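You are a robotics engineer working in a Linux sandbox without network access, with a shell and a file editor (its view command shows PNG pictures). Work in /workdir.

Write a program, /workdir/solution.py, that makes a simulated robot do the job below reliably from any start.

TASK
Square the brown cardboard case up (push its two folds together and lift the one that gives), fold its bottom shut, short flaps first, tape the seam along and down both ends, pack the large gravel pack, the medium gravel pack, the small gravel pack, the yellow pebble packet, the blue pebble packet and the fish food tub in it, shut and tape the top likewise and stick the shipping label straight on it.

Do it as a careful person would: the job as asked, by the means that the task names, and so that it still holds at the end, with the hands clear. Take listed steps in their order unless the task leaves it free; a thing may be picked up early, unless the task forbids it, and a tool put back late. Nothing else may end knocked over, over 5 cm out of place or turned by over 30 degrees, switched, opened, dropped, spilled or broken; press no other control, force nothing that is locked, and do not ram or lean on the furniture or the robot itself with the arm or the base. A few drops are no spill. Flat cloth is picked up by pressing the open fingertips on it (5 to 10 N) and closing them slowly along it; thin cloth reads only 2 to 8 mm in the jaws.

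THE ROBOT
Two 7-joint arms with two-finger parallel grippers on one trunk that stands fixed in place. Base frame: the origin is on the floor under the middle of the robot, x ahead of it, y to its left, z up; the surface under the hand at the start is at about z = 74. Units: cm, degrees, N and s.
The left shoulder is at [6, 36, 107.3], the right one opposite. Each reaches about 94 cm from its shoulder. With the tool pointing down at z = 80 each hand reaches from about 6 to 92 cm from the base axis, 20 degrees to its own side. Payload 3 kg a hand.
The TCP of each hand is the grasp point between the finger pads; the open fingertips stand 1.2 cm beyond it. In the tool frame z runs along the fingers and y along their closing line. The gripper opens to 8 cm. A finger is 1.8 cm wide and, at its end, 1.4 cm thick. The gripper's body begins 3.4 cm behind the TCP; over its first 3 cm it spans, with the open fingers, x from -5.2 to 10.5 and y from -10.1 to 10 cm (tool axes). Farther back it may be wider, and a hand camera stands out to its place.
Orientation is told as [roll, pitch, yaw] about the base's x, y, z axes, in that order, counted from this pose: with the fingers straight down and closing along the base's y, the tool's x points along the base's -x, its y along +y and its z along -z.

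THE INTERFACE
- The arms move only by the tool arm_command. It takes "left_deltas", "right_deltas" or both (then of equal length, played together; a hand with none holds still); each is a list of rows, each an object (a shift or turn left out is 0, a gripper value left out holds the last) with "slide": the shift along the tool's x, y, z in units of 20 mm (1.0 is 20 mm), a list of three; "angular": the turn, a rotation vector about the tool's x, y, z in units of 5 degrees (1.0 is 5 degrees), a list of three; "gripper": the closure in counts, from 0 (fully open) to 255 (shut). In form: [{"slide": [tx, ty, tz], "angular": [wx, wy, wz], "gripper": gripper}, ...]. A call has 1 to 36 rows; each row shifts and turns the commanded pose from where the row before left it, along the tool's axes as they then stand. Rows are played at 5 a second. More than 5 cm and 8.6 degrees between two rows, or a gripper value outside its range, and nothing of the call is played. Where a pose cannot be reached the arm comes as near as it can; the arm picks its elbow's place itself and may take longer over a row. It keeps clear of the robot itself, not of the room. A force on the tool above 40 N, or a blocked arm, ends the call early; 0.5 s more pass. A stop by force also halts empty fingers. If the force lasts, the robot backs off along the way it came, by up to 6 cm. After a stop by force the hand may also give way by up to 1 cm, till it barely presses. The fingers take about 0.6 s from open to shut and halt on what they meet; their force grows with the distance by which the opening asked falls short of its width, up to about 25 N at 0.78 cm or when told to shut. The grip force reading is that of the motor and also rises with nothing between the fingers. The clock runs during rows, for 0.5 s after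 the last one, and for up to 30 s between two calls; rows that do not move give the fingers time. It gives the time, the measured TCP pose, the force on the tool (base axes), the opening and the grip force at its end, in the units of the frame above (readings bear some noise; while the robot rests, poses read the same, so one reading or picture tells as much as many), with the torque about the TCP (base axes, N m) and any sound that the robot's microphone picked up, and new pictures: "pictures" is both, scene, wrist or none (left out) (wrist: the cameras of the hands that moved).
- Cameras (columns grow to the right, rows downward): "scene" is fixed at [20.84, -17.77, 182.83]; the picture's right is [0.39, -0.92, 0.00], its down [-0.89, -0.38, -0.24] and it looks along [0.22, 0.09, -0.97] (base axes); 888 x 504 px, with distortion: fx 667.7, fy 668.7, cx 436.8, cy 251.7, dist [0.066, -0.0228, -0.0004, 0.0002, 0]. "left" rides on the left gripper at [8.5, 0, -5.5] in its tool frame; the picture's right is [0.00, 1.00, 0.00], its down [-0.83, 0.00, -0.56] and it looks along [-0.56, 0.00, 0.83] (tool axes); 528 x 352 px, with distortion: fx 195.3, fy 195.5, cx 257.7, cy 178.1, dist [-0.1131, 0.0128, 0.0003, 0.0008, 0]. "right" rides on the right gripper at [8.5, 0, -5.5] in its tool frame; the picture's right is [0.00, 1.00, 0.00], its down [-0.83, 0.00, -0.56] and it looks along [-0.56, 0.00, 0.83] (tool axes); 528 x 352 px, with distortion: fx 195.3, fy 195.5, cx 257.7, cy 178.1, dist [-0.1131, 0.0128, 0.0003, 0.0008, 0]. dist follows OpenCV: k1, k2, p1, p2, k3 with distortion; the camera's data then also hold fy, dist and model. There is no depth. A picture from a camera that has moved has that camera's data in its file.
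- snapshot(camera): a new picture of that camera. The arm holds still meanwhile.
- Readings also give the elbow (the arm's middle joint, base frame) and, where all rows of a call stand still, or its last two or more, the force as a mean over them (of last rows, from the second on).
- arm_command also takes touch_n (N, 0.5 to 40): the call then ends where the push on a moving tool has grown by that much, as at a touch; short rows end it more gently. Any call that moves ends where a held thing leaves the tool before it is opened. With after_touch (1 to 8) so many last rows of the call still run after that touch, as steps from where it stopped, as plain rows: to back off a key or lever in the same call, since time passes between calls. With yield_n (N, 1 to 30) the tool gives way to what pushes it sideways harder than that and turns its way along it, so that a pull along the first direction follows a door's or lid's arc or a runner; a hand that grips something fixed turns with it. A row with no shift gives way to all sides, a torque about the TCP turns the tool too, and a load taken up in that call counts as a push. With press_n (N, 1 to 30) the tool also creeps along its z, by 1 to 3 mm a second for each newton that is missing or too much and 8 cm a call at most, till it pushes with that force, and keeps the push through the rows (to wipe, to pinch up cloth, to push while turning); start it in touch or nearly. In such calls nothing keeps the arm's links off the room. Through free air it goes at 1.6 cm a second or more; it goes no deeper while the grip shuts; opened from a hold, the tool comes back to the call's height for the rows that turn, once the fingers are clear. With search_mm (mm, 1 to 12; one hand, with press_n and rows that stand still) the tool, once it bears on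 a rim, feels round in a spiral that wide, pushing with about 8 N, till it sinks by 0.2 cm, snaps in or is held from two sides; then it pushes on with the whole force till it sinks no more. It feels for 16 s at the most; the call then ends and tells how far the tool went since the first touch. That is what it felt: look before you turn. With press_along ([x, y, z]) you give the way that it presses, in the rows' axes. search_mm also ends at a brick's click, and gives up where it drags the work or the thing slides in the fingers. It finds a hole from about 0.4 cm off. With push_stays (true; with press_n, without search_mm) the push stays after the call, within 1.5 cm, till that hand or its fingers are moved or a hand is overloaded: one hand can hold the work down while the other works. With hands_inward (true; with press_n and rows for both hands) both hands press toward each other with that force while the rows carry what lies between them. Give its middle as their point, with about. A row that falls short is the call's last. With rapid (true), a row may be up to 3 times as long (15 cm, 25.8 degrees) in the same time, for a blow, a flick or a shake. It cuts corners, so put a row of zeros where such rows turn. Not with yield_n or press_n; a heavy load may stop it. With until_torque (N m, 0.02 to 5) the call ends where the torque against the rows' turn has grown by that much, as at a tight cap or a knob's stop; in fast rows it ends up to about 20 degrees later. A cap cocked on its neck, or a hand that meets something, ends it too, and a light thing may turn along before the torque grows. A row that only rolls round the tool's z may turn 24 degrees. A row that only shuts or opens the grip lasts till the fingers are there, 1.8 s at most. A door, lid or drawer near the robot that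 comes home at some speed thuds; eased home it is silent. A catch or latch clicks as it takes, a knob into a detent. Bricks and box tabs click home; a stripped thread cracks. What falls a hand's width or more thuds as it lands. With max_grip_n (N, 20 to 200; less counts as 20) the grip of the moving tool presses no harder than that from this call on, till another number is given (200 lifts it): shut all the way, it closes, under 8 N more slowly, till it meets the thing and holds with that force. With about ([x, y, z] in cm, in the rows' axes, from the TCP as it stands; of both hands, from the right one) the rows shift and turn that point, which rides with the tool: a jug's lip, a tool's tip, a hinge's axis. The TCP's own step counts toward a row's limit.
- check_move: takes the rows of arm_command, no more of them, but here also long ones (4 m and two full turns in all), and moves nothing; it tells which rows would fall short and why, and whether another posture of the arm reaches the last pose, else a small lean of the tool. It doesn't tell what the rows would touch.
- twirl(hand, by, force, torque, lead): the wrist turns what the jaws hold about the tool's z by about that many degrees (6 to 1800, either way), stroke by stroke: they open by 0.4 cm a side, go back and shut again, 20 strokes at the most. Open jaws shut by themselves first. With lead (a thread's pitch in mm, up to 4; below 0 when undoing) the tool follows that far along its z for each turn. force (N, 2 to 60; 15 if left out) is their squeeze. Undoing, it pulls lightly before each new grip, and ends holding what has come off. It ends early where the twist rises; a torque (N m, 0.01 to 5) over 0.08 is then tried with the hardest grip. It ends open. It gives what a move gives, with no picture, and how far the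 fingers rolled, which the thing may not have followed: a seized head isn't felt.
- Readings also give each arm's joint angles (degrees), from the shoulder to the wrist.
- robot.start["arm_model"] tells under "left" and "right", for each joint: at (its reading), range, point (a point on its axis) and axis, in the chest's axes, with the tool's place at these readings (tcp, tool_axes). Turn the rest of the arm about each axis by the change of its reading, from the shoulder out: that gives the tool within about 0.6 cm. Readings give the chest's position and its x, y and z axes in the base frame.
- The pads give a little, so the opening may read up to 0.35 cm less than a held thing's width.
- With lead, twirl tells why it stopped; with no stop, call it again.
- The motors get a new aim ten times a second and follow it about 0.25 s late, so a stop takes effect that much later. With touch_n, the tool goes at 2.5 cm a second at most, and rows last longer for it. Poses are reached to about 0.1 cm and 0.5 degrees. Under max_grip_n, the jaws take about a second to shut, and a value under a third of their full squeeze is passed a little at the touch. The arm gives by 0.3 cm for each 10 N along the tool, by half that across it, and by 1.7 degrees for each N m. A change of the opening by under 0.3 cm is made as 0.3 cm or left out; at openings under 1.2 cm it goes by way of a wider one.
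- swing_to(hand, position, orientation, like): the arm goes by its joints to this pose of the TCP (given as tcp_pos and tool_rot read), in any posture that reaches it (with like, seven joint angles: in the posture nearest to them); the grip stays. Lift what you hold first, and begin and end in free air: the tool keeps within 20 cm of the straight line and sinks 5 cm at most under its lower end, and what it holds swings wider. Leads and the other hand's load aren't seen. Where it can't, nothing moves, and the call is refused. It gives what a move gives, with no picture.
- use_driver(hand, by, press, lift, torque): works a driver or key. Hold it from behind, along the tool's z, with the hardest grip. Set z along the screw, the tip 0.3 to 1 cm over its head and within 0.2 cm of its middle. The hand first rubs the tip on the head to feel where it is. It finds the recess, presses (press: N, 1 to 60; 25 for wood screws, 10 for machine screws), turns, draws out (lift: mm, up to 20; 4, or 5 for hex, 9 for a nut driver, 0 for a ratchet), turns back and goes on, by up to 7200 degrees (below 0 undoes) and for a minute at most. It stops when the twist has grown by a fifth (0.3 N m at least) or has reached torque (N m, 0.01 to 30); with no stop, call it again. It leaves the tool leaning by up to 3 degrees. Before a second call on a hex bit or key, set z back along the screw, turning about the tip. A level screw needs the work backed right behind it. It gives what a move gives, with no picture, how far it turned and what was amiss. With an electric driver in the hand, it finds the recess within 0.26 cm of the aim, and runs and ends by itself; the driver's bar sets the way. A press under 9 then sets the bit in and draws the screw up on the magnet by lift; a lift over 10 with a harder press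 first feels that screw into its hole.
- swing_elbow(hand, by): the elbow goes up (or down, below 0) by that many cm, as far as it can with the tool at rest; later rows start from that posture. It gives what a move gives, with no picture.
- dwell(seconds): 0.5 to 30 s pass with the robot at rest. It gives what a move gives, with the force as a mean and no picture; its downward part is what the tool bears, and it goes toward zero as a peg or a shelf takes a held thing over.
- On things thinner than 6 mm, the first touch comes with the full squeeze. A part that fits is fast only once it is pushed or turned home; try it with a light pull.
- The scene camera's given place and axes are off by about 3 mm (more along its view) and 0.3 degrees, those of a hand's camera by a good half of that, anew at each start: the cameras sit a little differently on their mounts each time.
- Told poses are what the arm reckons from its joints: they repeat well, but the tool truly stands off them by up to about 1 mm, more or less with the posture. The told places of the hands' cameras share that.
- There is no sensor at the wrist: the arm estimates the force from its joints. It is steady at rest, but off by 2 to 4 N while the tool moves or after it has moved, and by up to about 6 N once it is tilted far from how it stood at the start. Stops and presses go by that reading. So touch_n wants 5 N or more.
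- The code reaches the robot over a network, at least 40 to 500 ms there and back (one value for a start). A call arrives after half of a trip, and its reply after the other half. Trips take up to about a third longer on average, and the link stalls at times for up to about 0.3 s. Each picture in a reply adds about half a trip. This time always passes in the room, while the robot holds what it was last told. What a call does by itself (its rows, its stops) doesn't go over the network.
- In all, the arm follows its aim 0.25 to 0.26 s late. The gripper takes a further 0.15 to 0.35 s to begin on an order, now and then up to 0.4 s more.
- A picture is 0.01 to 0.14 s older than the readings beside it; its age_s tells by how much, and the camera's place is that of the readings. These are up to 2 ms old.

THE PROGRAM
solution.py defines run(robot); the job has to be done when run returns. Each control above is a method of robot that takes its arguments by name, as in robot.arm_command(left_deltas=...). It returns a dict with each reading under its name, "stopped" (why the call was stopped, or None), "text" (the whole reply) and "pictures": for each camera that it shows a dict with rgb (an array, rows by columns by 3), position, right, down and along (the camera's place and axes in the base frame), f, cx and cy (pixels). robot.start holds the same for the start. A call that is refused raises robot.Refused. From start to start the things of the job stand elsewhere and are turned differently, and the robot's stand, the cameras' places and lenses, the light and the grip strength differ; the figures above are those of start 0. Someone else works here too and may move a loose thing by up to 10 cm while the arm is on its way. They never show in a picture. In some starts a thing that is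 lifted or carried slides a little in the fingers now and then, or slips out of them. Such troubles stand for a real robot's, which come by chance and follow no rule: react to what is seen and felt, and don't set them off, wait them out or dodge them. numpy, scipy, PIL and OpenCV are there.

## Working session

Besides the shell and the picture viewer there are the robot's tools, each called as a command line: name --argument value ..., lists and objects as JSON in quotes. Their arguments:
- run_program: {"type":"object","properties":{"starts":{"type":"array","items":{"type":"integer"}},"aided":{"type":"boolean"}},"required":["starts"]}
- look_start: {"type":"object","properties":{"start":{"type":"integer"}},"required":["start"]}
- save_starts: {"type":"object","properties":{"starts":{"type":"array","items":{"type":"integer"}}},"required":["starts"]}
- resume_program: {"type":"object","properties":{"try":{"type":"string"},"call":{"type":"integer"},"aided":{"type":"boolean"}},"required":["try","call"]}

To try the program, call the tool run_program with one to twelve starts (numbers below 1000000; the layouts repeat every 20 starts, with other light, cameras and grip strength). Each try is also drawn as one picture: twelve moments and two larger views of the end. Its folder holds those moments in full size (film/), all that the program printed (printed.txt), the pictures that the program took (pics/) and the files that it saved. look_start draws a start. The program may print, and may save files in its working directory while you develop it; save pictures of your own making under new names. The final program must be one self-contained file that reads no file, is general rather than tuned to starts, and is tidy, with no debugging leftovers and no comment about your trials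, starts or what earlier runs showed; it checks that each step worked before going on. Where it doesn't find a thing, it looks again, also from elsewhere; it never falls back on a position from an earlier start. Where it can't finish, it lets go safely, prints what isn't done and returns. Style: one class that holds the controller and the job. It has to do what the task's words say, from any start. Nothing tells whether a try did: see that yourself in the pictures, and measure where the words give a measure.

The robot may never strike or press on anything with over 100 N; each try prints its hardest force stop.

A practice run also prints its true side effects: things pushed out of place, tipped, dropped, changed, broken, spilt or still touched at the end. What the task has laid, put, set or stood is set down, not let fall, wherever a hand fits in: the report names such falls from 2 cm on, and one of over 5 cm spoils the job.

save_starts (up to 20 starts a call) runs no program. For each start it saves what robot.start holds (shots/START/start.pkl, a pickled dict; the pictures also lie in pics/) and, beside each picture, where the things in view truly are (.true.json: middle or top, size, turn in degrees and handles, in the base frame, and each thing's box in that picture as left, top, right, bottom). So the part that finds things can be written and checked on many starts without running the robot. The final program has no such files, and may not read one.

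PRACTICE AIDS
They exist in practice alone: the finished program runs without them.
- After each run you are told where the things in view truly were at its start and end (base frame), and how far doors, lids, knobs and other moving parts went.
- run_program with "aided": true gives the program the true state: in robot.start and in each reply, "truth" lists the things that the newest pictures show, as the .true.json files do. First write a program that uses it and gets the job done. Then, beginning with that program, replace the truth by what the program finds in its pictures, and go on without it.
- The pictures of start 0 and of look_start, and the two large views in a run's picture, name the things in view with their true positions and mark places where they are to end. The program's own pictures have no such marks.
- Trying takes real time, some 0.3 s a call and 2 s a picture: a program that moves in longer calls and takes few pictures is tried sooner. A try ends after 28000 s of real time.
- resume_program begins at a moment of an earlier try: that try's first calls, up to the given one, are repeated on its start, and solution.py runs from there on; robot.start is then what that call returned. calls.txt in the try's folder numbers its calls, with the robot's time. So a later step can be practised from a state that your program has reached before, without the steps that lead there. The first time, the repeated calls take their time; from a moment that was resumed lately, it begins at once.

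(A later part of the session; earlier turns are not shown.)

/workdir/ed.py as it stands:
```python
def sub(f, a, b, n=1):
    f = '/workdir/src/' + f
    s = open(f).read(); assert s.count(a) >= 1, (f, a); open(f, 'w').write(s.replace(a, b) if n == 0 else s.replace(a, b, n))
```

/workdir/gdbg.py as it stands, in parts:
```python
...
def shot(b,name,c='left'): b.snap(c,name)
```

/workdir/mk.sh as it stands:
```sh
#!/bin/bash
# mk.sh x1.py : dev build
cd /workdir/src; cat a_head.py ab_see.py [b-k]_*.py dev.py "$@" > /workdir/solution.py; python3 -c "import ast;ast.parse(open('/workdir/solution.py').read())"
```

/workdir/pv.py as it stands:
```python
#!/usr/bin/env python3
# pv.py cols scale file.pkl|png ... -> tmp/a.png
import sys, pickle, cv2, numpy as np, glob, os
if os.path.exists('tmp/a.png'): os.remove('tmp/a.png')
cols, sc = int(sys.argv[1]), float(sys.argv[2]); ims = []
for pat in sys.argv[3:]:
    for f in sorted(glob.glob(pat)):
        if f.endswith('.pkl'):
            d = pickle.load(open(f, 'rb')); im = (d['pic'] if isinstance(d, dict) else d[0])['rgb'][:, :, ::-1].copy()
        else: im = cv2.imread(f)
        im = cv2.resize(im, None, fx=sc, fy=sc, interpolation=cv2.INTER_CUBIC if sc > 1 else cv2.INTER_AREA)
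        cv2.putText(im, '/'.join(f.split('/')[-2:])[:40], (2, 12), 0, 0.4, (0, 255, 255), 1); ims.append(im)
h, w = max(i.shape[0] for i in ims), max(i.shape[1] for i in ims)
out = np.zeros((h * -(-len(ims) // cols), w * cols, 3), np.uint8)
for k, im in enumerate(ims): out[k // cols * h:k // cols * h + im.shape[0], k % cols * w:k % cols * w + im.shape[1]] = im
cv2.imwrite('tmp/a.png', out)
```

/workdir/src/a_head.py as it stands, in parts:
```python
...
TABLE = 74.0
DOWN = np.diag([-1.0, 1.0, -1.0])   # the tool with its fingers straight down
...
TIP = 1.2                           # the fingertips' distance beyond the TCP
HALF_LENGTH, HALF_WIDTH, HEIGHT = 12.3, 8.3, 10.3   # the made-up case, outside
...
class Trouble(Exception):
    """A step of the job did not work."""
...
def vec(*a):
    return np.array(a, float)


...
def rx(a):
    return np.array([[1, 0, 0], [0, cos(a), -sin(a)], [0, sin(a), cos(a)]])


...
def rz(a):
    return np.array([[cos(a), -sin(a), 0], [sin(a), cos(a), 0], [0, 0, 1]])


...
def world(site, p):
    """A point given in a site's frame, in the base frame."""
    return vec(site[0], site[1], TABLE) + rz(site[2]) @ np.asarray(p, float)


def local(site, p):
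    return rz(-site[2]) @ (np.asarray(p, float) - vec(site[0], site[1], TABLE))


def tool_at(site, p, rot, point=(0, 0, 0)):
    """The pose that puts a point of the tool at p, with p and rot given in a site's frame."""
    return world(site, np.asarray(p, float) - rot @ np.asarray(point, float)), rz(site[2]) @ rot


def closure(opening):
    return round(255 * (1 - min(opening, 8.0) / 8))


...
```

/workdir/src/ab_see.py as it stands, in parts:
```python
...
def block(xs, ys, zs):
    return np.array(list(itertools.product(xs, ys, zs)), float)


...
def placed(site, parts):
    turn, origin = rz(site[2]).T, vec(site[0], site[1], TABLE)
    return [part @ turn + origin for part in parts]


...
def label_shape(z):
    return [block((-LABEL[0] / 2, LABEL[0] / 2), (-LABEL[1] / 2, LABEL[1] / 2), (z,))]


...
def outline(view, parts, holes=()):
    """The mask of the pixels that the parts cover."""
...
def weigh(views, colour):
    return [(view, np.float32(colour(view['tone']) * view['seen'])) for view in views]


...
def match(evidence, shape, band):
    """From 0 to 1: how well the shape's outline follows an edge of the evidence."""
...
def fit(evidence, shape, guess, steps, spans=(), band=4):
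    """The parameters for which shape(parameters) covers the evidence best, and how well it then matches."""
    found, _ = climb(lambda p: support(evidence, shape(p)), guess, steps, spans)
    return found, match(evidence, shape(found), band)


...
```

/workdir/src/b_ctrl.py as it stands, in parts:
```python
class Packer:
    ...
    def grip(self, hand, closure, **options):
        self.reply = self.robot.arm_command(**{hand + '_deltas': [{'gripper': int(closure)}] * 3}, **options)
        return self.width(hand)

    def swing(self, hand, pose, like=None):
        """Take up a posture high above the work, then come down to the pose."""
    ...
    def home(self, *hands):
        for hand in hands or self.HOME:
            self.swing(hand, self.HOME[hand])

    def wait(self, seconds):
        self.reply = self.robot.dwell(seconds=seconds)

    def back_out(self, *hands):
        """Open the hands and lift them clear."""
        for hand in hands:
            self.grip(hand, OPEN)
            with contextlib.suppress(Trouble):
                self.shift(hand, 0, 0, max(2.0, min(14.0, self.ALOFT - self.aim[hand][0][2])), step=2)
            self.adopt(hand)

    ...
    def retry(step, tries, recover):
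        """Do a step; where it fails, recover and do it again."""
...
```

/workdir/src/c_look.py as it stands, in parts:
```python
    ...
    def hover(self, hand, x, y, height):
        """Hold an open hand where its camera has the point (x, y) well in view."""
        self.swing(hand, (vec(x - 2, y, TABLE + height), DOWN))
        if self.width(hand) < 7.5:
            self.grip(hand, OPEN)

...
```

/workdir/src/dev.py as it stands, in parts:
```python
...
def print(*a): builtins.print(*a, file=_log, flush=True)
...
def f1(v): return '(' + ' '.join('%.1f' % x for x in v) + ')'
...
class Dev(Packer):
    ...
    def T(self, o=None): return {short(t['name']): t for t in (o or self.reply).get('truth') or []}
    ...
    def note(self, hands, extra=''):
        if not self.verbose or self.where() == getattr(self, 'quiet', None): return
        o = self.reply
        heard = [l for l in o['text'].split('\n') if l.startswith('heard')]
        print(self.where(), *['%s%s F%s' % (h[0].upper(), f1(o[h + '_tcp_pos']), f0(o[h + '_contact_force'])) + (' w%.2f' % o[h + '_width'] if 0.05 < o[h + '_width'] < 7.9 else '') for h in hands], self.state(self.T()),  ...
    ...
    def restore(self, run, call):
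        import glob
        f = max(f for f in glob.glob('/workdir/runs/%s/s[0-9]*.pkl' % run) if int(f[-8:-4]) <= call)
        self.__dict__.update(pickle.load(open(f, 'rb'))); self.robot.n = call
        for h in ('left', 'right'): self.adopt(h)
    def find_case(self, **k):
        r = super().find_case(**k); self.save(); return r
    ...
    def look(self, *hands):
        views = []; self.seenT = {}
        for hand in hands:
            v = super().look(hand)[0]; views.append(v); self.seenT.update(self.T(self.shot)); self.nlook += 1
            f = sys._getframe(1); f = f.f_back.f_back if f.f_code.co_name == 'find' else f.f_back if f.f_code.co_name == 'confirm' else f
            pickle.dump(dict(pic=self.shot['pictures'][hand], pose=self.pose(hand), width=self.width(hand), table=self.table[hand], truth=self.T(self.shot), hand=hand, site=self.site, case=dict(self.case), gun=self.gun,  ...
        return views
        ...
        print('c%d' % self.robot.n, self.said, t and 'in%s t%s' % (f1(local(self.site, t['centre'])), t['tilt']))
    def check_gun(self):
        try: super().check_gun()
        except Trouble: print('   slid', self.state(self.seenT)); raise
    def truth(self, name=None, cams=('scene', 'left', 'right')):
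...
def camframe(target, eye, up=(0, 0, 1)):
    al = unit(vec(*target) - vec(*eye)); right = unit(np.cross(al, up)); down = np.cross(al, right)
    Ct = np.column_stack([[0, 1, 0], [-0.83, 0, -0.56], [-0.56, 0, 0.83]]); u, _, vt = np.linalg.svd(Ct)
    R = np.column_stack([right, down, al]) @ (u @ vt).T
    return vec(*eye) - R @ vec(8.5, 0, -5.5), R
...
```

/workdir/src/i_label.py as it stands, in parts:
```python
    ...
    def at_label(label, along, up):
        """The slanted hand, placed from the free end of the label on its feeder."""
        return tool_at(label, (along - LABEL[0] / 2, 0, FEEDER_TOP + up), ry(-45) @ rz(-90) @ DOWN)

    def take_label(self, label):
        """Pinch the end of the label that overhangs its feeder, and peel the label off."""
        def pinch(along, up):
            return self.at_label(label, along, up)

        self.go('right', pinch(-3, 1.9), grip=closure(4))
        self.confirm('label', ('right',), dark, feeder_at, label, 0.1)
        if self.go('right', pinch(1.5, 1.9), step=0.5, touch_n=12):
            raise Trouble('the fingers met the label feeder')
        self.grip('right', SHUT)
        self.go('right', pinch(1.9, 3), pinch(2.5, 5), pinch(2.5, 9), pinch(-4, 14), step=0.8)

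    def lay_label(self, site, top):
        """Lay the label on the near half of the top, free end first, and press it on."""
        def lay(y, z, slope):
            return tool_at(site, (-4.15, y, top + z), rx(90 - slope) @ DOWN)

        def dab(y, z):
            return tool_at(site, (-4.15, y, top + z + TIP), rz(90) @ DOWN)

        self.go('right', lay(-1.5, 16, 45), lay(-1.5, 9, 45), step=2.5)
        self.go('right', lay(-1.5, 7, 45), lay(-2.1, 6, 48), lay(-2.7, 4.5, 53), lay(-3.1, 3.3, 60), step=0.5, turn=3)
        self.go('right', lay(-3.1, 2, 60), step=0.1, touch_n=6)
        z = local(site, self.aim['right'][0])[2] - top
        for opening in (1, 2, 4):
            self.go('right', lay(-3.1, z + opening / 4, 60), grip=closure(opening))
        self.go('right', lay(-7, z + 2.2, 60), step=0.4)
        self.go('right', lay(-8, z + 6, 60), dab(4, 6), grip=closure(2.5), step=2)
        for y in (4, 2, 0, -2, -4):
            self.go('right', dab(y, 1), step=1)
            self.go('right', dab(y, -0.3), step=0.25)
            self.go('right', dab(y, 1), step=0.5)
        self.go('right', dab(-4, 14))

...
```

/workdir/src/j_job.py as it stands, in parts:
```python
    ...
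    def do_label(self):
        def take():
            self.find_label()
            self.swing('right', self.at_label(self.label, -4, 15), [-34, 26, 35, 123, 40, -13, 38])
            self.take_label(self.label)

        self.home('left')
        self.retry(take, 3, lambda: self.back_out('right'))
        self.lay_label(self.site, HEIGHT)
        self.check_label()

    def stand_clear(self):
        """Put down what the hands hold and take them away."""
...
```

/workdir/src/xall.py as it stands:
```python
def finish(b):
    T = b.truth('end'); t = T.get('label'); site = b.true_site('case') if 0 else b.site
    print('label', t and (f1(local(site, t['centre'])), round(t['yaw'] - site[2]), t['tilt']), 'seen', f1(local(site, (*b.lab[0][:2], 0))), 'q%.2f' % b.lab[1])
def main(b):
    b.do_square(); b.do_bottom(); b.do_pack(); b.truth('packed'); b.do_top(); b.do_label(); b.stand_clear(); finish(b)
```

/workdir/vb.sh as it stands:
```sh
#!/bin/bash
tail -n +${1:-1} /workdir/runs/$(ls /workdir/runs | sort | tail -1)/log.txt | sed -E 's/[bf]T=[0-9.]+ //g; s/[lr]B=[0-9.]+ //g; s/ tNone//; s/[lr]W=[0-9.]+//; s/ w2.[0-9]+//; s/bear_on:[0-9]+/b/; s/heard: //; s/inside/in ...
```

View /workdir/tmp/a.png

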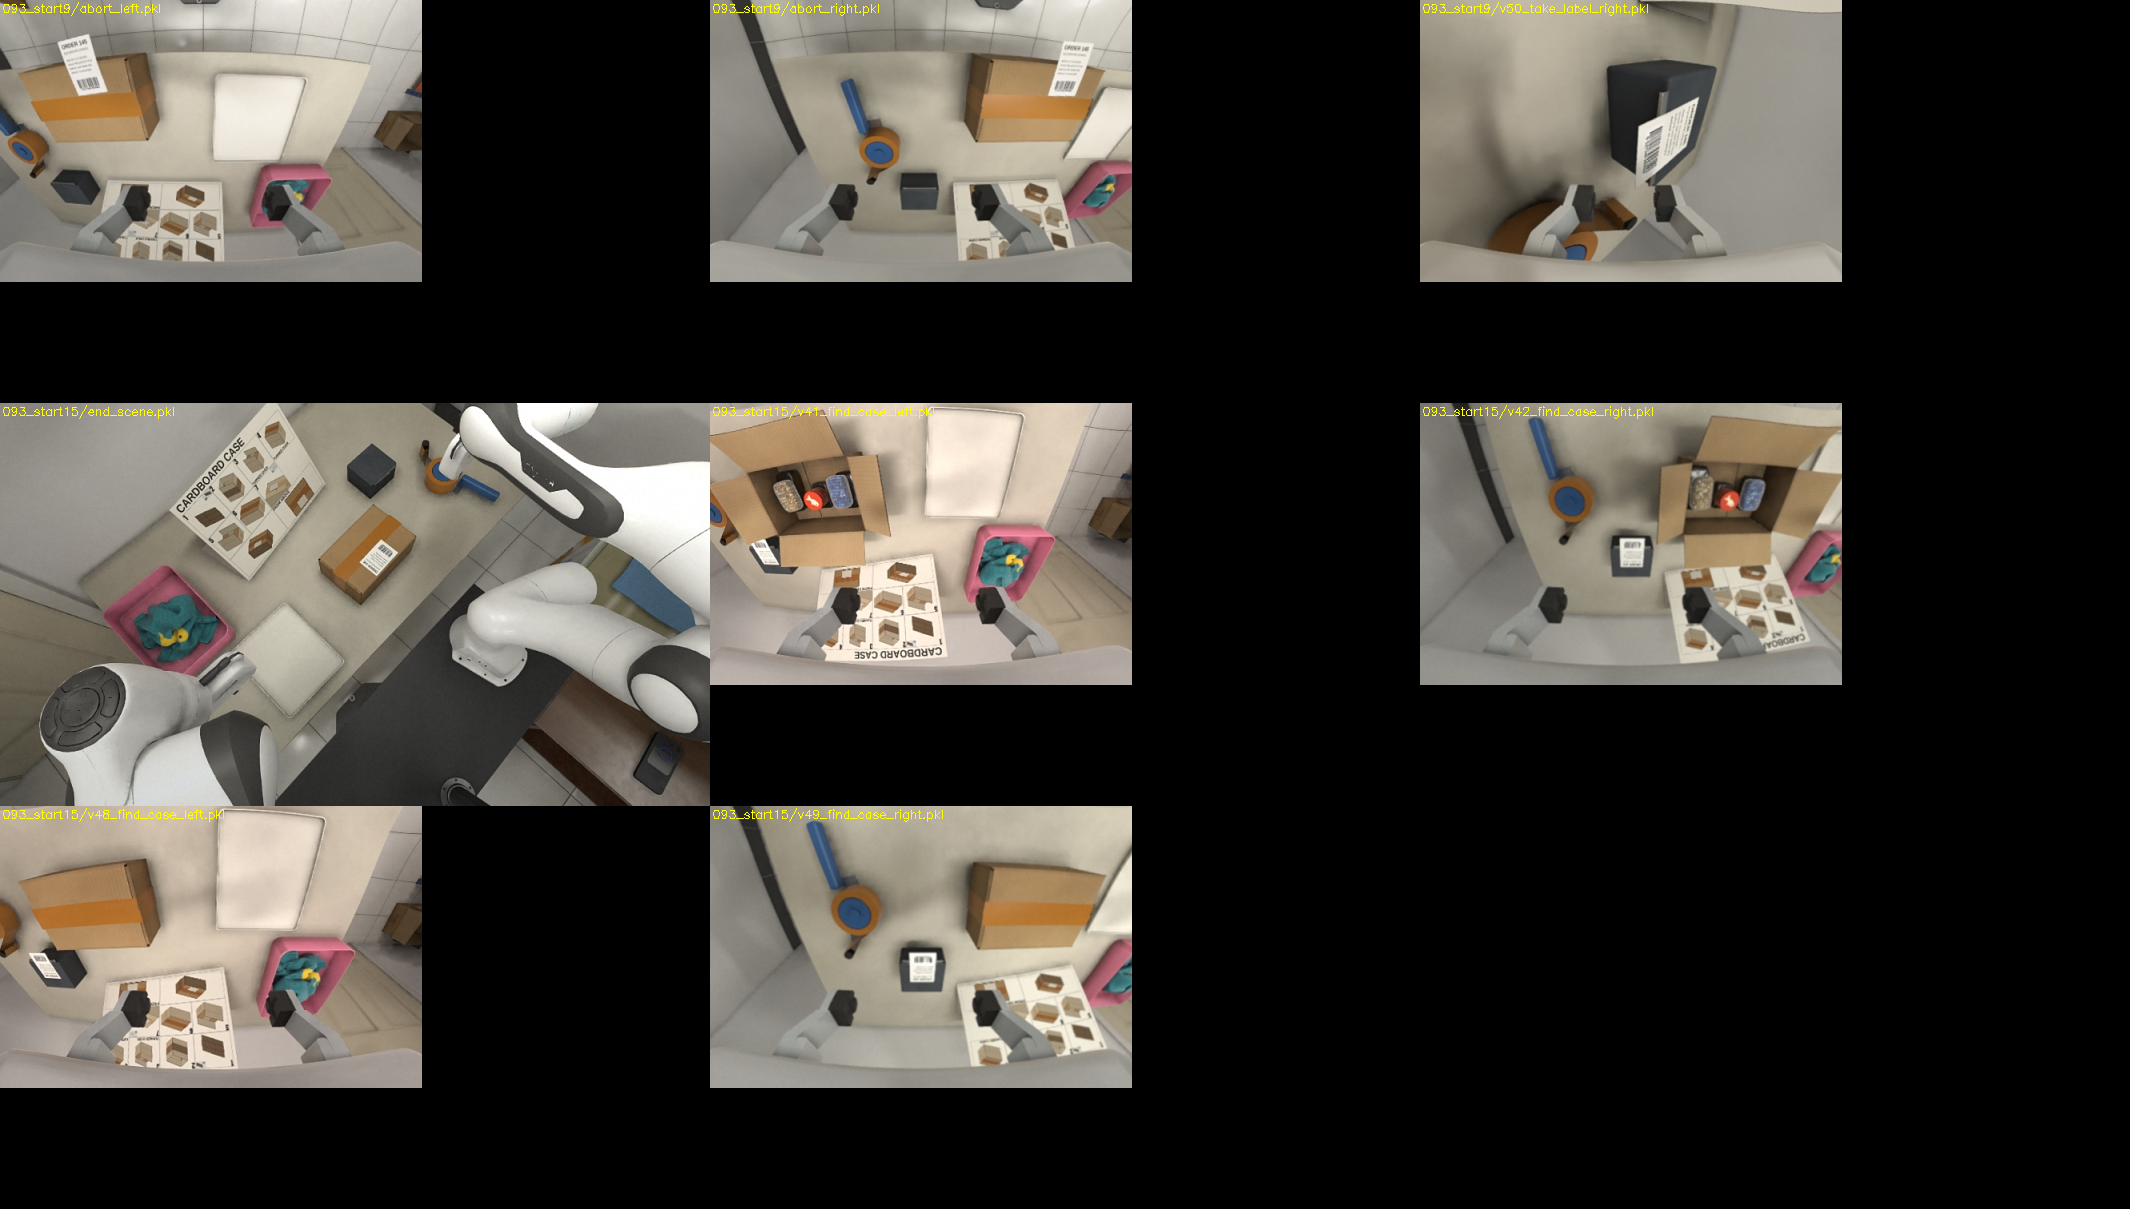

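```bash
cd /workdir && cat > src/x17.py <<'E'
def main(b):
    b.restore('093_start9', 458); b.show = ('label',); b.label = vec(81.2, -45.3, -0.1)
    b.swing('right', b.at_label(b.label, -4, 15), [-34, 26, 35, 123, 40, -13, 38]); b.verbose = True
    go = b.go; b.k = 0
    def slow(hand, *poses, **k):
        for p in poses:
            r = go(hand, p, **k)
            if b.k < 12: b.k += 1; b.shot = b.robot.snapshot(camera='right'); cv2.imwrite('p%02d.png' % b.k, b.shot['pictures']['right']['rgb'][:, 100:430, ::-1])
        return r
    b.go = slow; b.state = lambda T: ' '.join('%s y%.0f t%s' % (f1(t['centre']), t['yaw'], t.get('tilt')) for t in [T.get('label')] if t)
    b.take_label(b.label); b.lay_label(b.site, HEIGHT); b.truth('end')
E
./mk.sh x17.py
```

```text
(no output)
```

resume_program --try "093_start9" --call 458 --aided true

```text
start 9: the program ran to its end; ended at 1036 s after 55 calls; force stops 0; side effects: none; picture: runs/094_start9/film.png
truly, at the start (base frame, cm): brown cardboard case middle [62.6, -9.2, 74.1], turned -89.0 degrees; large gravel pack middle [52.7, 12.0, 76.3], turned -92.0 degrees; brown cardboard case inside top [58.1, -9.3, 82.3], turned -89.0 degrees; medium gravel pack middle [61.0, 12.0, 76.0], turned -89.0 degrees; small gravel pack middle [69.3, 12.0, 75.8], turned -86.0 degrees; yellow pebble packet middle [52.7, 22.7, 75.7], turned -88.0 degrees; blue pebble packet middle [61.0, 22.7, 75.7], turned -93.0 degrees; fish food tub middle [69.3, 22.7, 76.3], turned -90.0 degrees; shipping label middle [81.5, -45.0, 81.5], turned -90.0 degrees; brown cardboard case back wall middle [62.8, -25.2, 75.0], turned to 178.0 degrees (shut 90.0, open 0.0); brown cardboard case back bottom flap middle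 [53.7, -25.3, 75.0], turned to 0.0 degrees (shut 90.0, open 0.0); order tray middle [61.0, 16.5, 74.6], turned -90.0 degrees; brown cardboard case back top flap middle [71.8, -25.1, 75.0], turned to 0.0 degrees (shut 90.0, open 0.0); brown cardboard case front bottom flap middle [53.6, -9.3, 74.1], turned to 0.0 degrees (shut 90.0, open 0.0); brown cardboard case left bottom flap middle [53.9, -5.3, 74.8], turned to 0.0 degrees (shut 90.0, open 0.0); brown cardboard case left wall middle [62.6, -5.2, 74.8], turned to 2.0 degrees (shut 90.0, open 0.0)
truly, at the end (base frame, cm): brown cardboard case middle [60.5, -21.0, 79.1], turned -89.0 degrees; shipping label middle [47.8, -21.6, 84.3], turned 1.0 degrees; brown cardboard case back top flap middle [48.2, -21.6, 84.1], turned to 90.3 degrees (shut 90.0, open 0.0); brown cardboard case right top flap middle [52.4, -29.5, 83.8], turned to 90.0 degrees (shut 90.0, open 0.0); brown cardboard case front top flap middle [56.4, -21.1, 84.1], turned to 90.2 degrees (shut 90.0, open 0.0); brown cardboard case left top flap middle [52.2, -13.2, 83.8], turned to 90.0 degrees (shut 90.0, open 0.0); brown cardboard case back wall middle [44.2, -21.7, 79.1], turned to 91.3 degrees (shut 90.0, open 0.0); brown cardboard case right wall middle [52.5, -33.5, 79.1], turned to 88.7 degrees (shut 90.0, open 0.0); brown cardboard case left wall middle [52.1, -9.2, 79.1], turned to 88.7 degrees (shut 90.0, open 0.0); blue tape gun middle [64.1, -57.3, 76.9], turned 9.0 degrees
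truly, parts that move: brown cardboard case back wall turns from 90 (shut) to 0 (open) degrees: 178 at the start, 46.4 to 178 on the way, 91.3 at the end; brown cardboard case back bottom flap turns from 90 (shut) to 0 (open) degrees: 0 at the start, 0 to 90.3 on the way, 90 at the end; brown cardboard case back top flap turns from 90 (shut) to 0 (open) degrees: 0 at the start, -103 to 90.3 on the way, 90.3 at the end; brown cardboard case front bottom flap turns from 90 (shut) to 0 (open) degrees: 0 at the start, 0 to 90.4 on the way, 90 at the end; brown cardboard case left bottom flap turns from 90 (shut) to 0 (open) degrees: 0 at the start, 0 to 151 on the way, 89.7 at the end; brown cardboard case left wall turns from 90 (shut) to 0 (open) degrees: 2 at the start, 2 to 133.6 on the way, 88.7 at the end; brown cardboard case front top flap turns from 90 (shut) to 0 (open) degrees: 0 at the start, -97.8 to 90.5 on the way, 90.2 at the end; brown cardboard case left top flap turns from 90 (shut) to 0 (open) degrees: 0 at the start, -99 to 102.3 on the way, 90 at the end
```

```bash
cd /workdir && ./vb.sh 1 | head -24; ./pv.py 4 0.9 'runs/094_start9/p0[2-9].png'
```

```text
slow:1492 R(73.5 -45.2 83.4) F(0 -1 2) w4.00 (81.5 -45.0 81.5) y-90 t0 
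slow:1492 R(77.8 -45.3 83.4) F(0 0 1) w4.00 (81.5 -45.0 81.6) y-90 t0 
take_labe:1207 R(77.8 -45.3 83.5) F(2 -1 3) (81.8 -44.9 82.7) y-90 t0 
slow:1492 R(78.2 -45.3 84.4) F(1 -1 0) (82.1 -45.0 83.2) y-90 t17 
slow:1492 R(78.8 -45.2 86.5) F(1 -2 -1) (82.4 -44.9 84.2) y-90 t33 
slow:1492 R(78.9 -45.3 90.5) F(1 0 0) (81.6 -45.0 87.2) y-90 t51 
slow:1492 R(72.3 -45.2 95.5) F(2 -2 1) (75.0 -44.9 92.1) y-90 t52 
slow:1492 R(48.1 -23.0 100.3) F(1 -5 1) (47.8 -20.2 97.0) y1 t52 
slow:1492 R(48.1 -22.9 93.3) F(2 -5 2) (47.8 -20.1 89.9) y1 t53 
slow:1492 R(48.1 -22.9 91.3) F(2 -4 1) (47.8 -20.1 88.0) y1 t51 
slow:1492 R(48.2 -23.5 90.3) F(2 -6 2) (47.8 -20.2 87.5) y1 t41 
slow:1492 R(48.2 -24.1 88.9) F(1 -3 3) (47.9 -20.4 86.8) y1 t30 
slow:1492 R(48.2 -24.6 87.6) F(0 -3 1) (47.9 -20.8 86.1) y1 t17 
slow:1492 R(48.2 -24.6 86.7) F(0 -4 1) (47.8 -20.7 85.7) y1 t0 touch
slow:1492 R(48.3 -24.5 86.9) F(2 -4 2) w1.03 (47.8 -21.0 85.7) y1 t2 
slow:1492 R(48.3 -24.5 87.2) F(1 -3 2) (47.8 -21.1 85.5) y1 t2 
slow:1492 R(48.3 -24.5 87.7) F(2 -3 1) w3.94 (47.8 -21.4 85.3) y1 t2 
slow:1492 R(48.4 -28.3 88.9) F(2 -2 1) w3.94 (47.8 -21.6 84.3) y1 t2 
slow:1492 R(48.3 -29.3 92.7) F(1 -2 3) (47.8 -21.6 84.3) y1 t2 
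slow:1492 R(48.3 -17.3 91.5) F(1 1 1) (47.8 -21.6 84.3) y1 t2 
slow:1492 R(48.2 -17.3 86.5) F(0 0 1) (47.8 -21.6 84.3) y1 t2 
slow:1492 R(48.2 -17.4 85.6) F(-3 -1 13) (47.8 -21.6 84.3) y1 t2 
slow:1492 R(48.2 -17.4 86.4) F(1 1 0) (47.8 -21.6 84.3) y1 t2 
slow:1492 R(48.2 -19.4 86.5) F(0 0 0) (47.8 -21.6 84.3) y1 t2 
```

View /workdir/tmp/a.png

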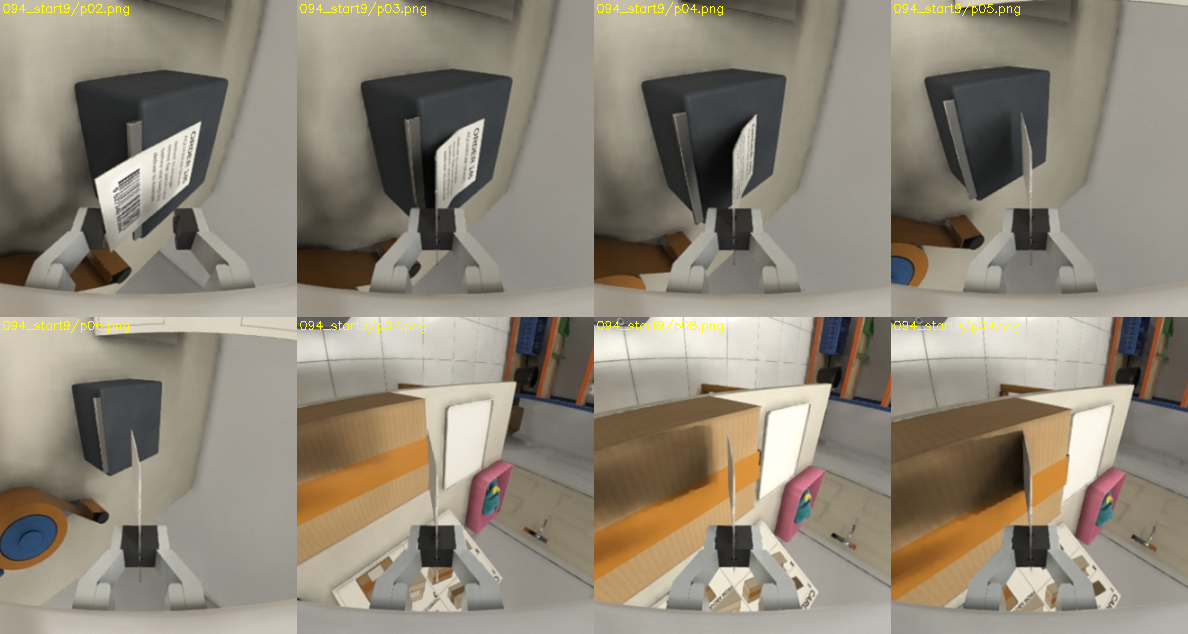

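```bash
cd /workdir && sed -n '459,478p' runs/093_start9/calls.txt | paste - - - - ; cat > src/x17.py <<'E'
def main(b):
    b.restore('093_start9', 458); b.show = ('label',); b.label = vec(81.2, -45.3, -0.1)
    b.state = lambda T: ' '.join('%s y%.0f t%s' % (f1(t['centre']), t['yaw'], t.get('tilt')) for t in [T.get('label')] if t)
    b.truth('a', ('right',)); b.verbose = True
    b.lay_label(b.site, HEIGHT); b.truth('end')
E
./mk.sh x17.py
```

```text
459 962.5 s arm_command	460 965.3 s swing_to	461 967.4 s arm_command	462 969.0 s arm_command
463 969.2 s snapshot	464 971.7 s arm_command	465 973.5 s arm_command	466 978.4 s arm_command
467 982.5 s arm_command	468 985.9 s arm_command	469 987.3 s arm_command	470 988.6 s arm_command
471 990.0 s arm_command	472 991.4 s arm_command	473 994.2 s arm_command	474 997.7 s arm_command
475 999.3 s arm_command	476 1001.2 s arm_command	477 1002.4 s arm_command	478 1003.7 s arm_command
```

resume_program --try "093_start9" --call 466 --aided true

```text
start 9: the program ran to its end; ended at 1026 s after 28 calls; force stops 0; side effects: none; picture: runs/095_start9/film.png
truly, at the start (base frame, cm): brown cardboard case middle [62.6, -9.2, 74.1], turned -89.0 degrees; large gravel pack middle [52.7, 12.0, 76.3], turned -92.0 degrees; brown cardboard case inside top [58.1, -9.3, 82.3], turned -89.0 degrees; medium gravel pack middle [61.0, 12.0, 76.0], turned -89.0 degrees; small gravel pack middle [69.3, 12.0, 75.8], turned -86.0 degrees; yellow pebble packet middle [52.7, 22.7, 75.7], turned -88.0 degrees; blue pebble packet middle [61.0, 22.7, 75.7], turned -93.0 degrees; fish food tub middle [69.3, 22.7, 76.3], turned -90.0 degrees; shipping label middle [81.5, -45.0, 81.5], turned -90.0 degrees; brown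 cardboard case back wall middle [62.8, -25.2, 75.0], turned to 178.0 degrees (shut 90.0, open 0.0); brown cardboard case back bottom flap middle [53.7, -25.3, 75.0], turned to 0.0 degrees (shut 90.0, open 0.0); order tray middle [61.0, 16.5, 74.6], turned -90.0 degrees; brown cardboard case back top flap middle [71.8, -25.1, 75.0], turned to 0.0 degrees (shut 90.0, open 0.0); brown cardboard case front bottom flap middle [53.6, -9.3, 74.1], turned to 0.0 degrees (shut 90.0, open 0.0); brown cardboard case left bottom flap middle [53.9, -5.3, 74.8], turned to 0.0 degrees (shut 90.0, open 0.0); brown cardboard case left wall middle [62.6, -5.2, 74.8], turned to 2.0 degrees (shut 90.0, open 0.0)
truly, at the end (base frame, cm): brown cardboard case middle [60.4, -21.1, 79.1], turned -89.0 degrees; shipping label middle [47.7, -21.0, 84.3], turned 1.0 degrees; brown cardboard case back top flap middle [48.2, -21.7, 84.1], turned to 90.3 degrees (shut 90.0, open 0.0); brown cardboard case right top flap middle [52.3, -29.5, 83.8], turned to 90.0 degrees (shut 90.0, open 0.0); brown cardboard case front top flap middle [56.4, -21.2, 84.1], turned to 90.2 degrees (shut 90.0, open 0.0); brown cardboard case left top flap middle [52.2, -13.3, 83.8], turned to 90.0 degrees (shut 90.0, open 0.0); brown cardboard case back wall middle [44.1, -21.7, 79.1], turned to 91.3 degrees (shut 90.0, open 0.0); brown cardboard case right wall middle [52.5, -33.6, 79.1], turned to 88.7 degrees (shut 90.0, open 0.0); brown cardboard case left wall middle [52.0, -9.3, 79.1], turned to 88.7 degrees (shut 90.0, open 0.0); blue tape gun middle [64.1, -57.3, 76.9], turned 9.0 degrees
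truly, parts that move: brown cardboard case back wall turns from 90 (shut) to 0 (open) degrees: 178 at the start, 91.3 to 178 on the way, 91.3 at the end; brown cardboard case back bottom flap turns from 90 (shut) to 0 (open) degrees: 0 at the start, 0 to 0 on the way, 0 at the end; brown cardboard case back top flap turns from 90 (shut) to 0 (open) degrees: 0 at the start, 0 to 90.3 on the way, 90.3 at the end; brown cardboard case front bottom flap turns from 90 (shut) to 0 (open) degrees: 0 at the start, 0 to 0 on the way, 0 at the end; brown cardboard case left bottom flap turns from 90 (shut) to 0 (open) degrees: 0 at the start, 0 to 0 on the way, 0 at the end; brown cardboard case left wall turns from 90 (shut) to 0 (open) degrees: 2 at the start, 2 to 88.7 on the way, 88.7 at the end; brown cardboard case right top flap turns from 90 (shut) to 0 (open) degrees: 90 at the start, 90 to 90 on the way, 90 at the end; brown cardboard case right wall turns from 90 (shut) to 0 (open) degrees: 88.7 at the start, 88.7 to 88.7 on the way, 88.7 at the end
```

```bash
cd /workdir && ./vb.sh 1 | head -12; ls runs/093_start9/film | tail -4
```

```text
 truth a t=982 (75.7 -44.9 91.6) y-89 t52
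lay_label:1218 R(48.2 -23.0 93.3) F(2 -6 3) (47.7 -19.6 89.4) y1 t52 
lay_label:1219 R(48.2 -24.4 87.7) F(2 1 3) (47.7 -20.1 85.8) y1 t2 
lay_label:1220 R(48.2 -24.4 87.5) F(1 -2 1) (47.7 -20.2 85.7) y1 t2 touch
lay_label:1223 R(48.3 -24.7 87.8) F(2 -2 1) w1.03 (47.7 -20.6 85.8) y1 t18 
lay_label:1223 R(48.3 -24.6 88.0) F(1 -3 2) (47.7 -20.7 85.6) y1 t15 
lay_label:1223 R(48.3 -24.6 88.5) F(1 -3 1) w4.03 (47.7 -21.0 84.3) y1 t1 
lay_label:1224 R(48.3 -28.5 89.7) F(2 -3 2) w4.03 (47.7 -21.0 84.3) y1 t1 
lay_label:1225 R(48.2 -17.5 91.5) F(1 1 0) (47.7 -21.0 84.3) y1 t1 
lay_label:1227 R(48.3 -17.5 86.5) F(0 1 2) (47.7 -21.0 84.3) y1 t1 
lay_label:1228 R(48.3 -17.5 85.5) F(-3 -1 14) (47.7 -21.0 84.3) y1 t0 
lay_label:1229 R(48.2 -17.6 86.5) F(-1 2 1) (47.7 -21.0 84.3) y1 t0 
08_665s.png
09_818s.png
10_958s.png
11_1037s.png
```

```bash
cd /workdir && cat > src/x17.py <<'E'
def main(b):
    b.restore('093_start9', 458); b.show = ('label',); site, top = b.site, HEIGHT
    b.state = lambda T: ' '.join('%s y%.0f t%s' % (f1(local(site, t['centre']) - (0, 0, top)), t['yaw'], t.get('tilt')) for t in [T.get('label')] if t)
    b.truth(None, ('right',)); b.verbose = True
    def lay(y, z, slope): return tool_at(site, (-4.15, y, top + z), rx(90 - slope) @ DOWN)
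    def pic(n): cv2.imwrite('p%d.png' % n, b.robot.snapshot(camera='left')['pictures']['left']['rgb'][80:280, 150:380, ::-1])
    b.verbose = False; b.swing('left', camframe(world(site, (-4, 0, top + 2)), world(site, (-19, 14, top + 8)))); b.verbose = True
    b.go('right', lay(-1.5, 16, 45), lay(-1.5, 9, 45), step=2.5); pic(0)
    b.go('right', lay(-1.5, 7, 45), lay(-2.1, 6, 48), lay(-2.7, 4.5, 53), lay(-3.1, 3.3, 60), step=0.5, turn=3); pic(1)
    for k, z in enumerate((4.5, 6, 7.5, 9, 12)): b.go('right', lay(-3.1, z, 60), step=0.5); pic(2 + k)
    b.grip('right', closure(4)); b.wait(3); b.note(('right',)); pic(7)
E
./mk.sh x17.py
```

```text
(no output)
```

resume_program --try "093_start9" --call 466 --aided true

```text
start 9: the program ran to its end; ended at 1011 s after 20 calls; force stops 0; side effects: order label does not stay where it was left; picture: runs/096_start9/film.png
truly, at the start (base frame, cm): brown cardboard case middle [62.6, -9.2, 74.1], turned -89.0 degrees; large gravel pack middle [52.7, 12.0, 76.3], turned -92.0 degrees; brown cardboard case inside top [58.1, -9.3, 82.3], turned -89.0 degrees; medium gravel pack middle [61.0, 12.0, 76.0], turned -89.0 degrees; small gravel pack middle [69.3, 12.0, 75.8], turned -86.0 degrees; yellow pebble packet middle [52.7, 22.7, 75.7], turned -88.0 degrees; blue pebble packet middle [61.0, 22.7, 75.7], turned -93.0 degrees; fish food tub middle [69.3, 22.7, 76.3], turned -90.0 degrees; shipping label middle [81.5, -45.0, 81.5], turned -90.0 degrees; brown cardboard case back wall middle [62.8, -25.2, 75.0], turned to 178.0 degrees (shut 90.0, open 0.0); brown cardboard case back bottom flap middle [53.7, -25.3, 75.0], turned to 0.0 degrees (shut 90.0, open 0.0); order tray middle [61.0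, 16.5, 74.6], turned -90.0 degrees; brown cardboard case back top flap middle [71.8, -25.1, 75.0], turned to 0.0 degrees (shut 90.0, open 0.0); brown cardboard case front bottom flap middle [53.6, -9.3, 74.1], turned to 0.0 degrees (shut 90.0, open 0.0); brown cardboard case left bottom flap middle [53.9, -5.3, 74.8], turned to 0.0 degrees (shut 90.0, open 0.0); brown cardboard case left wall middle [62.6, -5.2, 74.8], turned to 2.0 degrees (shut 90.0, open 0.0)
truly, at the end (base frame, cm): brown cardboard case middle [60.5, -20.9, 79.1], turned -89.0 degrees; shipping label middle [48.9, -23.7, 90.6], turned -6.0 degrees; brown cardboard case back wall middle [44.2, -21.5, 79.1], turned to 91.3 degrees (shut 90.0, open 0.0); brown cardboard case back top flap middle [48.2, -21.4, 84.1], turned to 90.3 degrees (shut 90.0, open 0.0); brown cardboard case left top flap middle [52.3, -13.1, 83.8], turned to 90.0 degrees (shut 90.0, open 0.0); brown cardboard case right top flap middle [52.4, -29.3, 83.8], turned to 90.0 degrees (shut 90.0, open 0.0); brown cardboard case front top flap middle [56.4, -21.0, 84.1], turned to 90.2 degrees (shut 90.0, open 0.0); brown cardboard case left wall middle [52.2, -9.1, 79.1], turned to 88.7 degrees (shut 90.0, open 0.0); brown cardboard case right wall middle [52.5, -33.4, 79.1], turned to 88.7 degrees (shut 90.0, open 0.0); order tray middle [61.5, 16.5, 74.6], turned -90.0 degrees; blue tape gun middle [64.1, -57.3, 76.9], turned 9.0 degrees
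truly, parts that move: brown cardboard case back wall turns from 90 (shut) to 0 (open) degrees: 178 at the start, 91.3 to 178 on the way, 91.3 at the end; brown cardboard case back bottom flap turns from 90 (shut) to 0 (open) degrees: 0 at the start, 0 to 0 on the way, 0 at the end; brown cardboard case back top flap turns from 90 (shut) to 0 (open) degrees: 0 at the start, 0 to 90.3 on the way, 90.3 at the end; brown cardboard case front bottom flap turns from 90 (shut) to 0 (open) degrees: 0 at the start, 0 to 0 on the way, 0 at the end; brown cardboard case left bottom flap turns from 90 (shut) to 0 (open) degrees: 0 at the start, 0 to 0 on the way, 0 at the end; brown cardboard case left wall turns from 90 (shut) to 0 (open) degrees: 2 at the start, 2 to 88.7 on the way, 88.7 at the end; brown cardboard case right top flap turns from 90 (shut) to 0 (open) degrees: 90 at the start, 90 to 90 on the way, 90 at the end; brown cardboard case right wall turns from 90 (shut) to 0 (open) degrees: 88.7 at the start, 88.7 to 88.7 on the way, 88.7 at the end
```

```bash
cd /workdir && ./vb.sh 1 | head -24; ./pv.py 4 1.3 'runs/096_start9/p[0-9].png'
```

```text
 truth None t=982 (23.0 -23.8 7.3) y-89 t52
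main:1493 R(48.2 -23.0 93.3) F(1 -5 2) (-4.7 1.8 5.0) y2 t52 
main:1494 R(48.3 -24.6 87.7) F(1 -2 3) (-4.6 1.0 1.5) y1 t4 
main:1495 R(48.3 -24.6 88.9) F(0 -3 0) (-4.6 0.9 2.1) y1 t23 
main:1495 R(48.3 -24.6 90.3) F(1 -2 0) (-4.6 0.6 2.9) y1 t35 
main:1495 R(48.2 -24.6 91.8) F(2 -3 1) (-4.6 0.2 3.6) y1 t48 
main:1495 R(48.2 -24.6 93.4) F(1 -3 0) (-4.6 -0.8 4.4) y1 t65 
main:1495 R(48.2 -24.6 96.4) F(1 -3 2) (-4.6 -0.8 7.4) y1 t64 
main:1496 R(48.2 -24.6 96.3) F(1 -3 2) w4.03 (-3.7 -3.1 6.0) y-3 t75 
main:1496 R(48.2 -24.6 96.3) F(1 -3 2) w4.03 (-3.6 -4.5 5.8) y2 t95 
confirm 
```

View /workdir/tmp/a.png

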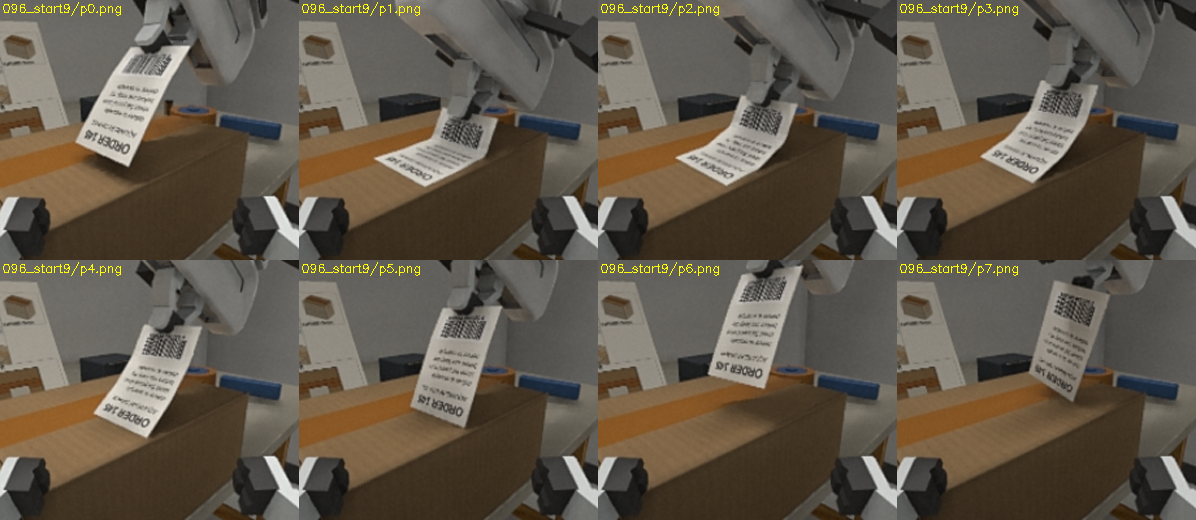

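```bash
cd /workdir && python3 - <<'E'
s = open('src/i_label.py').read()
s = s[:s.index('    def lay_label')]
s = s.replace("pinch(2.5, 9), pinch(-4, 14), step=0.8)", "pinch(2.5, 9), step=0.3)\n        self.go('right', pinch(-4, 14), step=1.5)")
s += '''    def label_place(self):
        """Where the label belongs: on the near half of the top, along the seam."""
        return vec(*world(self.site, (-4.15, 0, 0))[:2], self.site[2])

    def see_label(self, views, right_end):
        """The site of the label on the case's top, of which the part left of right_end is searched."""
        top = placed(self.site, [block((-8, 8), (right_end, 12), (HEIGHT,))])
        evidence = [(view, weights * outline(view, top)) for view, weights in weigh(views, white)]
        found, quality = fit(evidence, lambda p: placed(p + vec(0, 0, 90), label_shape(HEIGHT)),
                             self.label_place(), (1, 1, 4), (3, 3, 4))
        if quality < 0.25:
            raise Trouble('the label is not seen on the case')
        return found

    @staticmethod
    def laying(site, y, z, slope, finger=None):
        """The right hand at a slope over the label's site, placed by its TCP or by a fingertip."""
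        point = (0, 0, 0) if finger is None else (0, finger, TIP)
        return tool_at(site, (0, y, HEIGHT + z), rx(90 - slope) @ DOWN, point)

    def lay_label(self):
        """Lay the held label's free end on the case, where it does not stick yet, and correct the hand
        until the label lies straight. Returns the site that the hand then goes by."""
        goal = site = self.label_place()
        for attempt in range(3):
            lay = functools.partial(self.laying, site)
            self.go('right', lay(-1.5, 14, 45), lay(-1.5, 9, 45), step=2.5)
            self.go('right', lay(-1.5, 7, 45), lay(-2.1, 6, 48), lay(-2.7, 4.5, 53), lay(-3.1, 3.5, 60), step=0.5, turn=3)
            found = self.see_label(self.look('left'), -0.5)
            if attempt == 2 or np.all(abs(found - goal) < (0.7, 1.5, 3)):
                return site
            self.go('right', lay(-3.1, 10, 60), step=1)
            site = vec(*world(goal, local(found, (*site[:2], TABLE)))[:2], site[2] + goal[2] - found[2])

    def press_label(self, site):
        """Pin the label down with one finger while the other one, which sticks to it, draws away. Then press it on all over."""
        lay = functools.partial(self.laying, site)

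        def dab(y, z):
            return tool_at(self.label_place(), (0, y, HEIGHT + z + TIP), rz(90) @ DOWN)

        self.go('right', lay(-3.1, 2, 60), step=0.1, touch_n=6)
        z = self.aim['right'][0][2] - TABLE - HEIGHT
        for opening in (1.5, 3, 4.4):
            self.go('right', lay(-3.1, z + opening / 6, 60), grip=closure(opening))
        self.go('right', lay(-4.5, 1, 75, -2.2), lay(-4.5, 0.8, 90, -2.2), step=0.5, turn=4)
        self.go('right', lay(-4.5, -0.3, 90, -2.2), step=0.2)
        for opening in (5.4, 6.4, 7.4):
            self.go('right', lay(-0.1, -0.3, 90, opening / 2), grip=closure(opening))
        self.go('right', lay(-0.1, 0.6, 90, 3.7), lay(-0.1, 5, 90, 3.7), step=0.7)
        self.go('right', dab(4, 5), grip=closure(2.5), step=2)
        for y in (4, 2, 0, -2, -4):
            self.go('right', dab(y, 1), step=1)
            self.go('right', dab(y, -0.3), step=0.25)
            self.go('right', dab(y, 1), step=0.5)
        self.go('right', dab(-4, 14))

    def check_label(self):
        skew = abs(self.see_label(self.find_case(), -12)[2] - self.site[2])
        print('Label: it lies %.0f degrees off the line of the seam.' % skew)
        if skew > 8:
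            raise Trouble('the label is not straight')
'''
open('src/i_label.py', 'w').write(s)
from ed import sub
sub('j_job.py', '''            self.take_label(self.label)

        self.home('left')
        self.retry(take, 3, lambda: self.back_out('right'))
        self.lay_label(self.site, HEIGHT)
''', '''            self.take_label(self.label)
            return self.lay_label()

        self.hover('left', self.site[0], self.site[1] + 24, 27)
        site = self.retry(take, 3, lambda: self.back_out('right'))
        self.home('left')
        self.press_label(site)
''')
sub('dev.py', '''    def check_gun(self):''', '''    def see_label(self, views, e):
        f = super().see_label(views, e); t = self.seenT.get('label'); q = match([(v, w * outline(v, placed(self.site, [block((-8, 8), (e, 12), (HEIGHT,))]))) for v, w in weigh(views, white)], placed(f + vec(0, 0, 90), label_shape(HEIGHT)), 4)
        print('c%d label seen' % self.robot.n, f1(f - self.label_place()), 'q%.2f' % q, 'true', t and (f1(vec(*t['centre'][:2], t['yaw']) - self.label_place()), t['tilt'])); return f
    def check_gun(self):''')
s = open('src/dev.py').read(); s = s[:s.index('def finish')]; open('src/dev.py', 'w').write(s)
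sub('xall.py', '; finish(b)', "; b.truth('end')")
E
cat > src/x17.py <<'E'
def main(b):
    b.restore('093_start9', 451); site, top = b.site, HEIGHT
    b.state = lambda T: ' '.join('%s y%.0f t%s' % (f1(local(site, t['centre']) - (0, 0, top)), t['yaw'], t.get('tilt')) for t in [T.get('label')] if t)
    pl = b.press_label; go = b.go; b.k = 0
    def pic(): b.k += 1; cv2.imwrite('p%02d.png' % b.k, b.robot.snapshot(camera='left')['pictures']['left']['rgb'][80:280, 150:380, ::-1])
    def slow(hand, *poses, **k):
        r = go(hand, *poses, **k)
        if b.k < 11: pic()
        else: b.verbose = False
        return r
    def press(s):
        b.swing('left', camframe(world(site, (-4, 0, top + 2)), world(site, (-19, 14, top + 8)))); b.verbose = True; b.go = slow; pl(s); b.go = go
    b.press_label = press
    b.do_label(); b.truth('end')
E
./mk.sh x17.py
```

```text
Traceback (most recent call last):
  File "<stdin>", line 86, in <module>
ValueError: substring not found
```

resume_program --try "093_start9" --call 451 --aided true

```text
start 9: the program ran to its end; ended at 1067 s after 74 calls; force stops 0; side effects: none; picture: runs/097_start9/film.png
truly, at the start (base frame, cm): brown cardboard case middle [62.6, -9.2, 74.1], turned -89.0 degrees; large gravel pack middle [52.7, 12.0, 76.3], turned -92.0 degrees; brown cardboard case inside top [58.1, -9.3, 82.3], turned -89.0 degrees; medium gravel pack middle [61.0, 12.0, 76.0], turned -89.0 degrees; small gravel pack middle [69.3, 12.0, 75.8], turned -86.0 degrees; yellow pebble packet middle [52.7, 22.7, 75.7], turned -88.0 degrees; blue pebble packet middle [61.0, 22.7, 75.7], turned -93.0 degrees; fish food tub middle [69.3, 22.7, 76.3], turned -90.0 degrees; shipping label middle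 [81.5, -45.0, 81.5], turned -90.0 degrees; brown cardboard case back wall middle [62.8, -25.2, 75.0], turned to 178.0 degrees (shut 90.0, open 0.0); brown cardboard case back bottom flap middle [53.7, -25.3, 75.0], turned to 0.0 degrees (shut 90.0, open 0.0); order tray middle [61.0, 16.5, 74.6], turned -90.0 degrees; brown cardboard case back top flap middle [71.8, -25.1, 75.0], turned to 0.0 degrees (shut 90.0, open 0.0); brown cardboard case front bottom flap middle [53.6, -9.3, 74.1], turned to 0.0 degrees (shut 90.0, open 0.0); brown cardboard case left bottom flap middle [53.9, -5.3, 74.8], turned to 0.0 degrees (shut 90.0, open 0.0); brown cardboard case left wall middle [62.6, -5.2, 74.8], turned to 2.0 degrees (shut 90.0, open 0.0)
truly, at the end (base frame, cm): brown cardboard case middle [60.4, -21.5, 79.1], turned -89.0 degrees; shipping label middle [47.9, -22.4, 84.3], turned 2.0 degrees; brown cardboard case right top flap middle [52.4, -29.9, 83.8], turned to 89.9 degrees (shut 90.0, open 0.0); brown cardboard case left top flap middle [52.2, -13.7, 83.8], turned to 89.9 degrees (shut 90.0, open 0.0); brown cardboard case right wall middle [52.6, -34.0, 79.1], turned to 88.7 degrees (shut 90.0, open 0.0); brown cardboard case left wall middle [52.0, -9.7, 79.1], turned to 88.7 degrees (shut 90.0, open 0.0); brown cardboard case back top flap middle [48.2, -22.1, 84.1], turned to 90.2 degrees (shut 90.0, open 0.0); brown cardboard case front top flap middle [56.4, -21.6, 84.1], turned to 90.2 degrees (shut 90.0, open 0.0); blue tape gun middle [64.1, -57.3, 76.9], turned 9.0 degrees; order tray middle [61.5, 16.5, 74.6], turned -90.0 degrees; brown cardboard case back wall middle [44.1, -22.2, 79.1], turned to 91.3 degrees (shut 90.0, open 0.0)
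truly, parts that move: brown cardboard case back wall turns from 90 (shut) to 0 (open) degrees: 178 at the start, 46.4 to 178 on the way, 91.3 at the end; brown cardboard case back bottom flap turns from 90 (shut) to 0 (open) degrees: 0 at the start, 0 to 90.3 on the way, 90 at the end; brown cardboard case back top flap turns from 90 (shut) to 0 (open) degrees: 0 at the start, -103 to 90.3 on the way, 90.2 at the end; brown cardboard case front bottom flap turns from 90 (shut) to 0 (open) degrees: 0 at the start, 0 to 90.4 on the way, 90 at the end; brown cardboard case left bottom flap turns from 90 (shut) to 0 (open) degrees: 0 at the start, 0 to 151 on the way, 89.7 at the end; brown cardboard case left wall turns from 90 (shut) to 0 (open) degrees: 2 at the start, 2 to 133.6 on the way, 88.7 at the end; brown cardboard case front top flap turns from 90 (shut) to 0 (open) degrees: 0 at the start, -97.8 to 90.5 on the way, 90.2 at the end; brown cardboard case left top flap turns from 90 (shut) to 0 (open) degrees: 0 at the start, -99 to 102.3 on the way, 89.9 at the end
```

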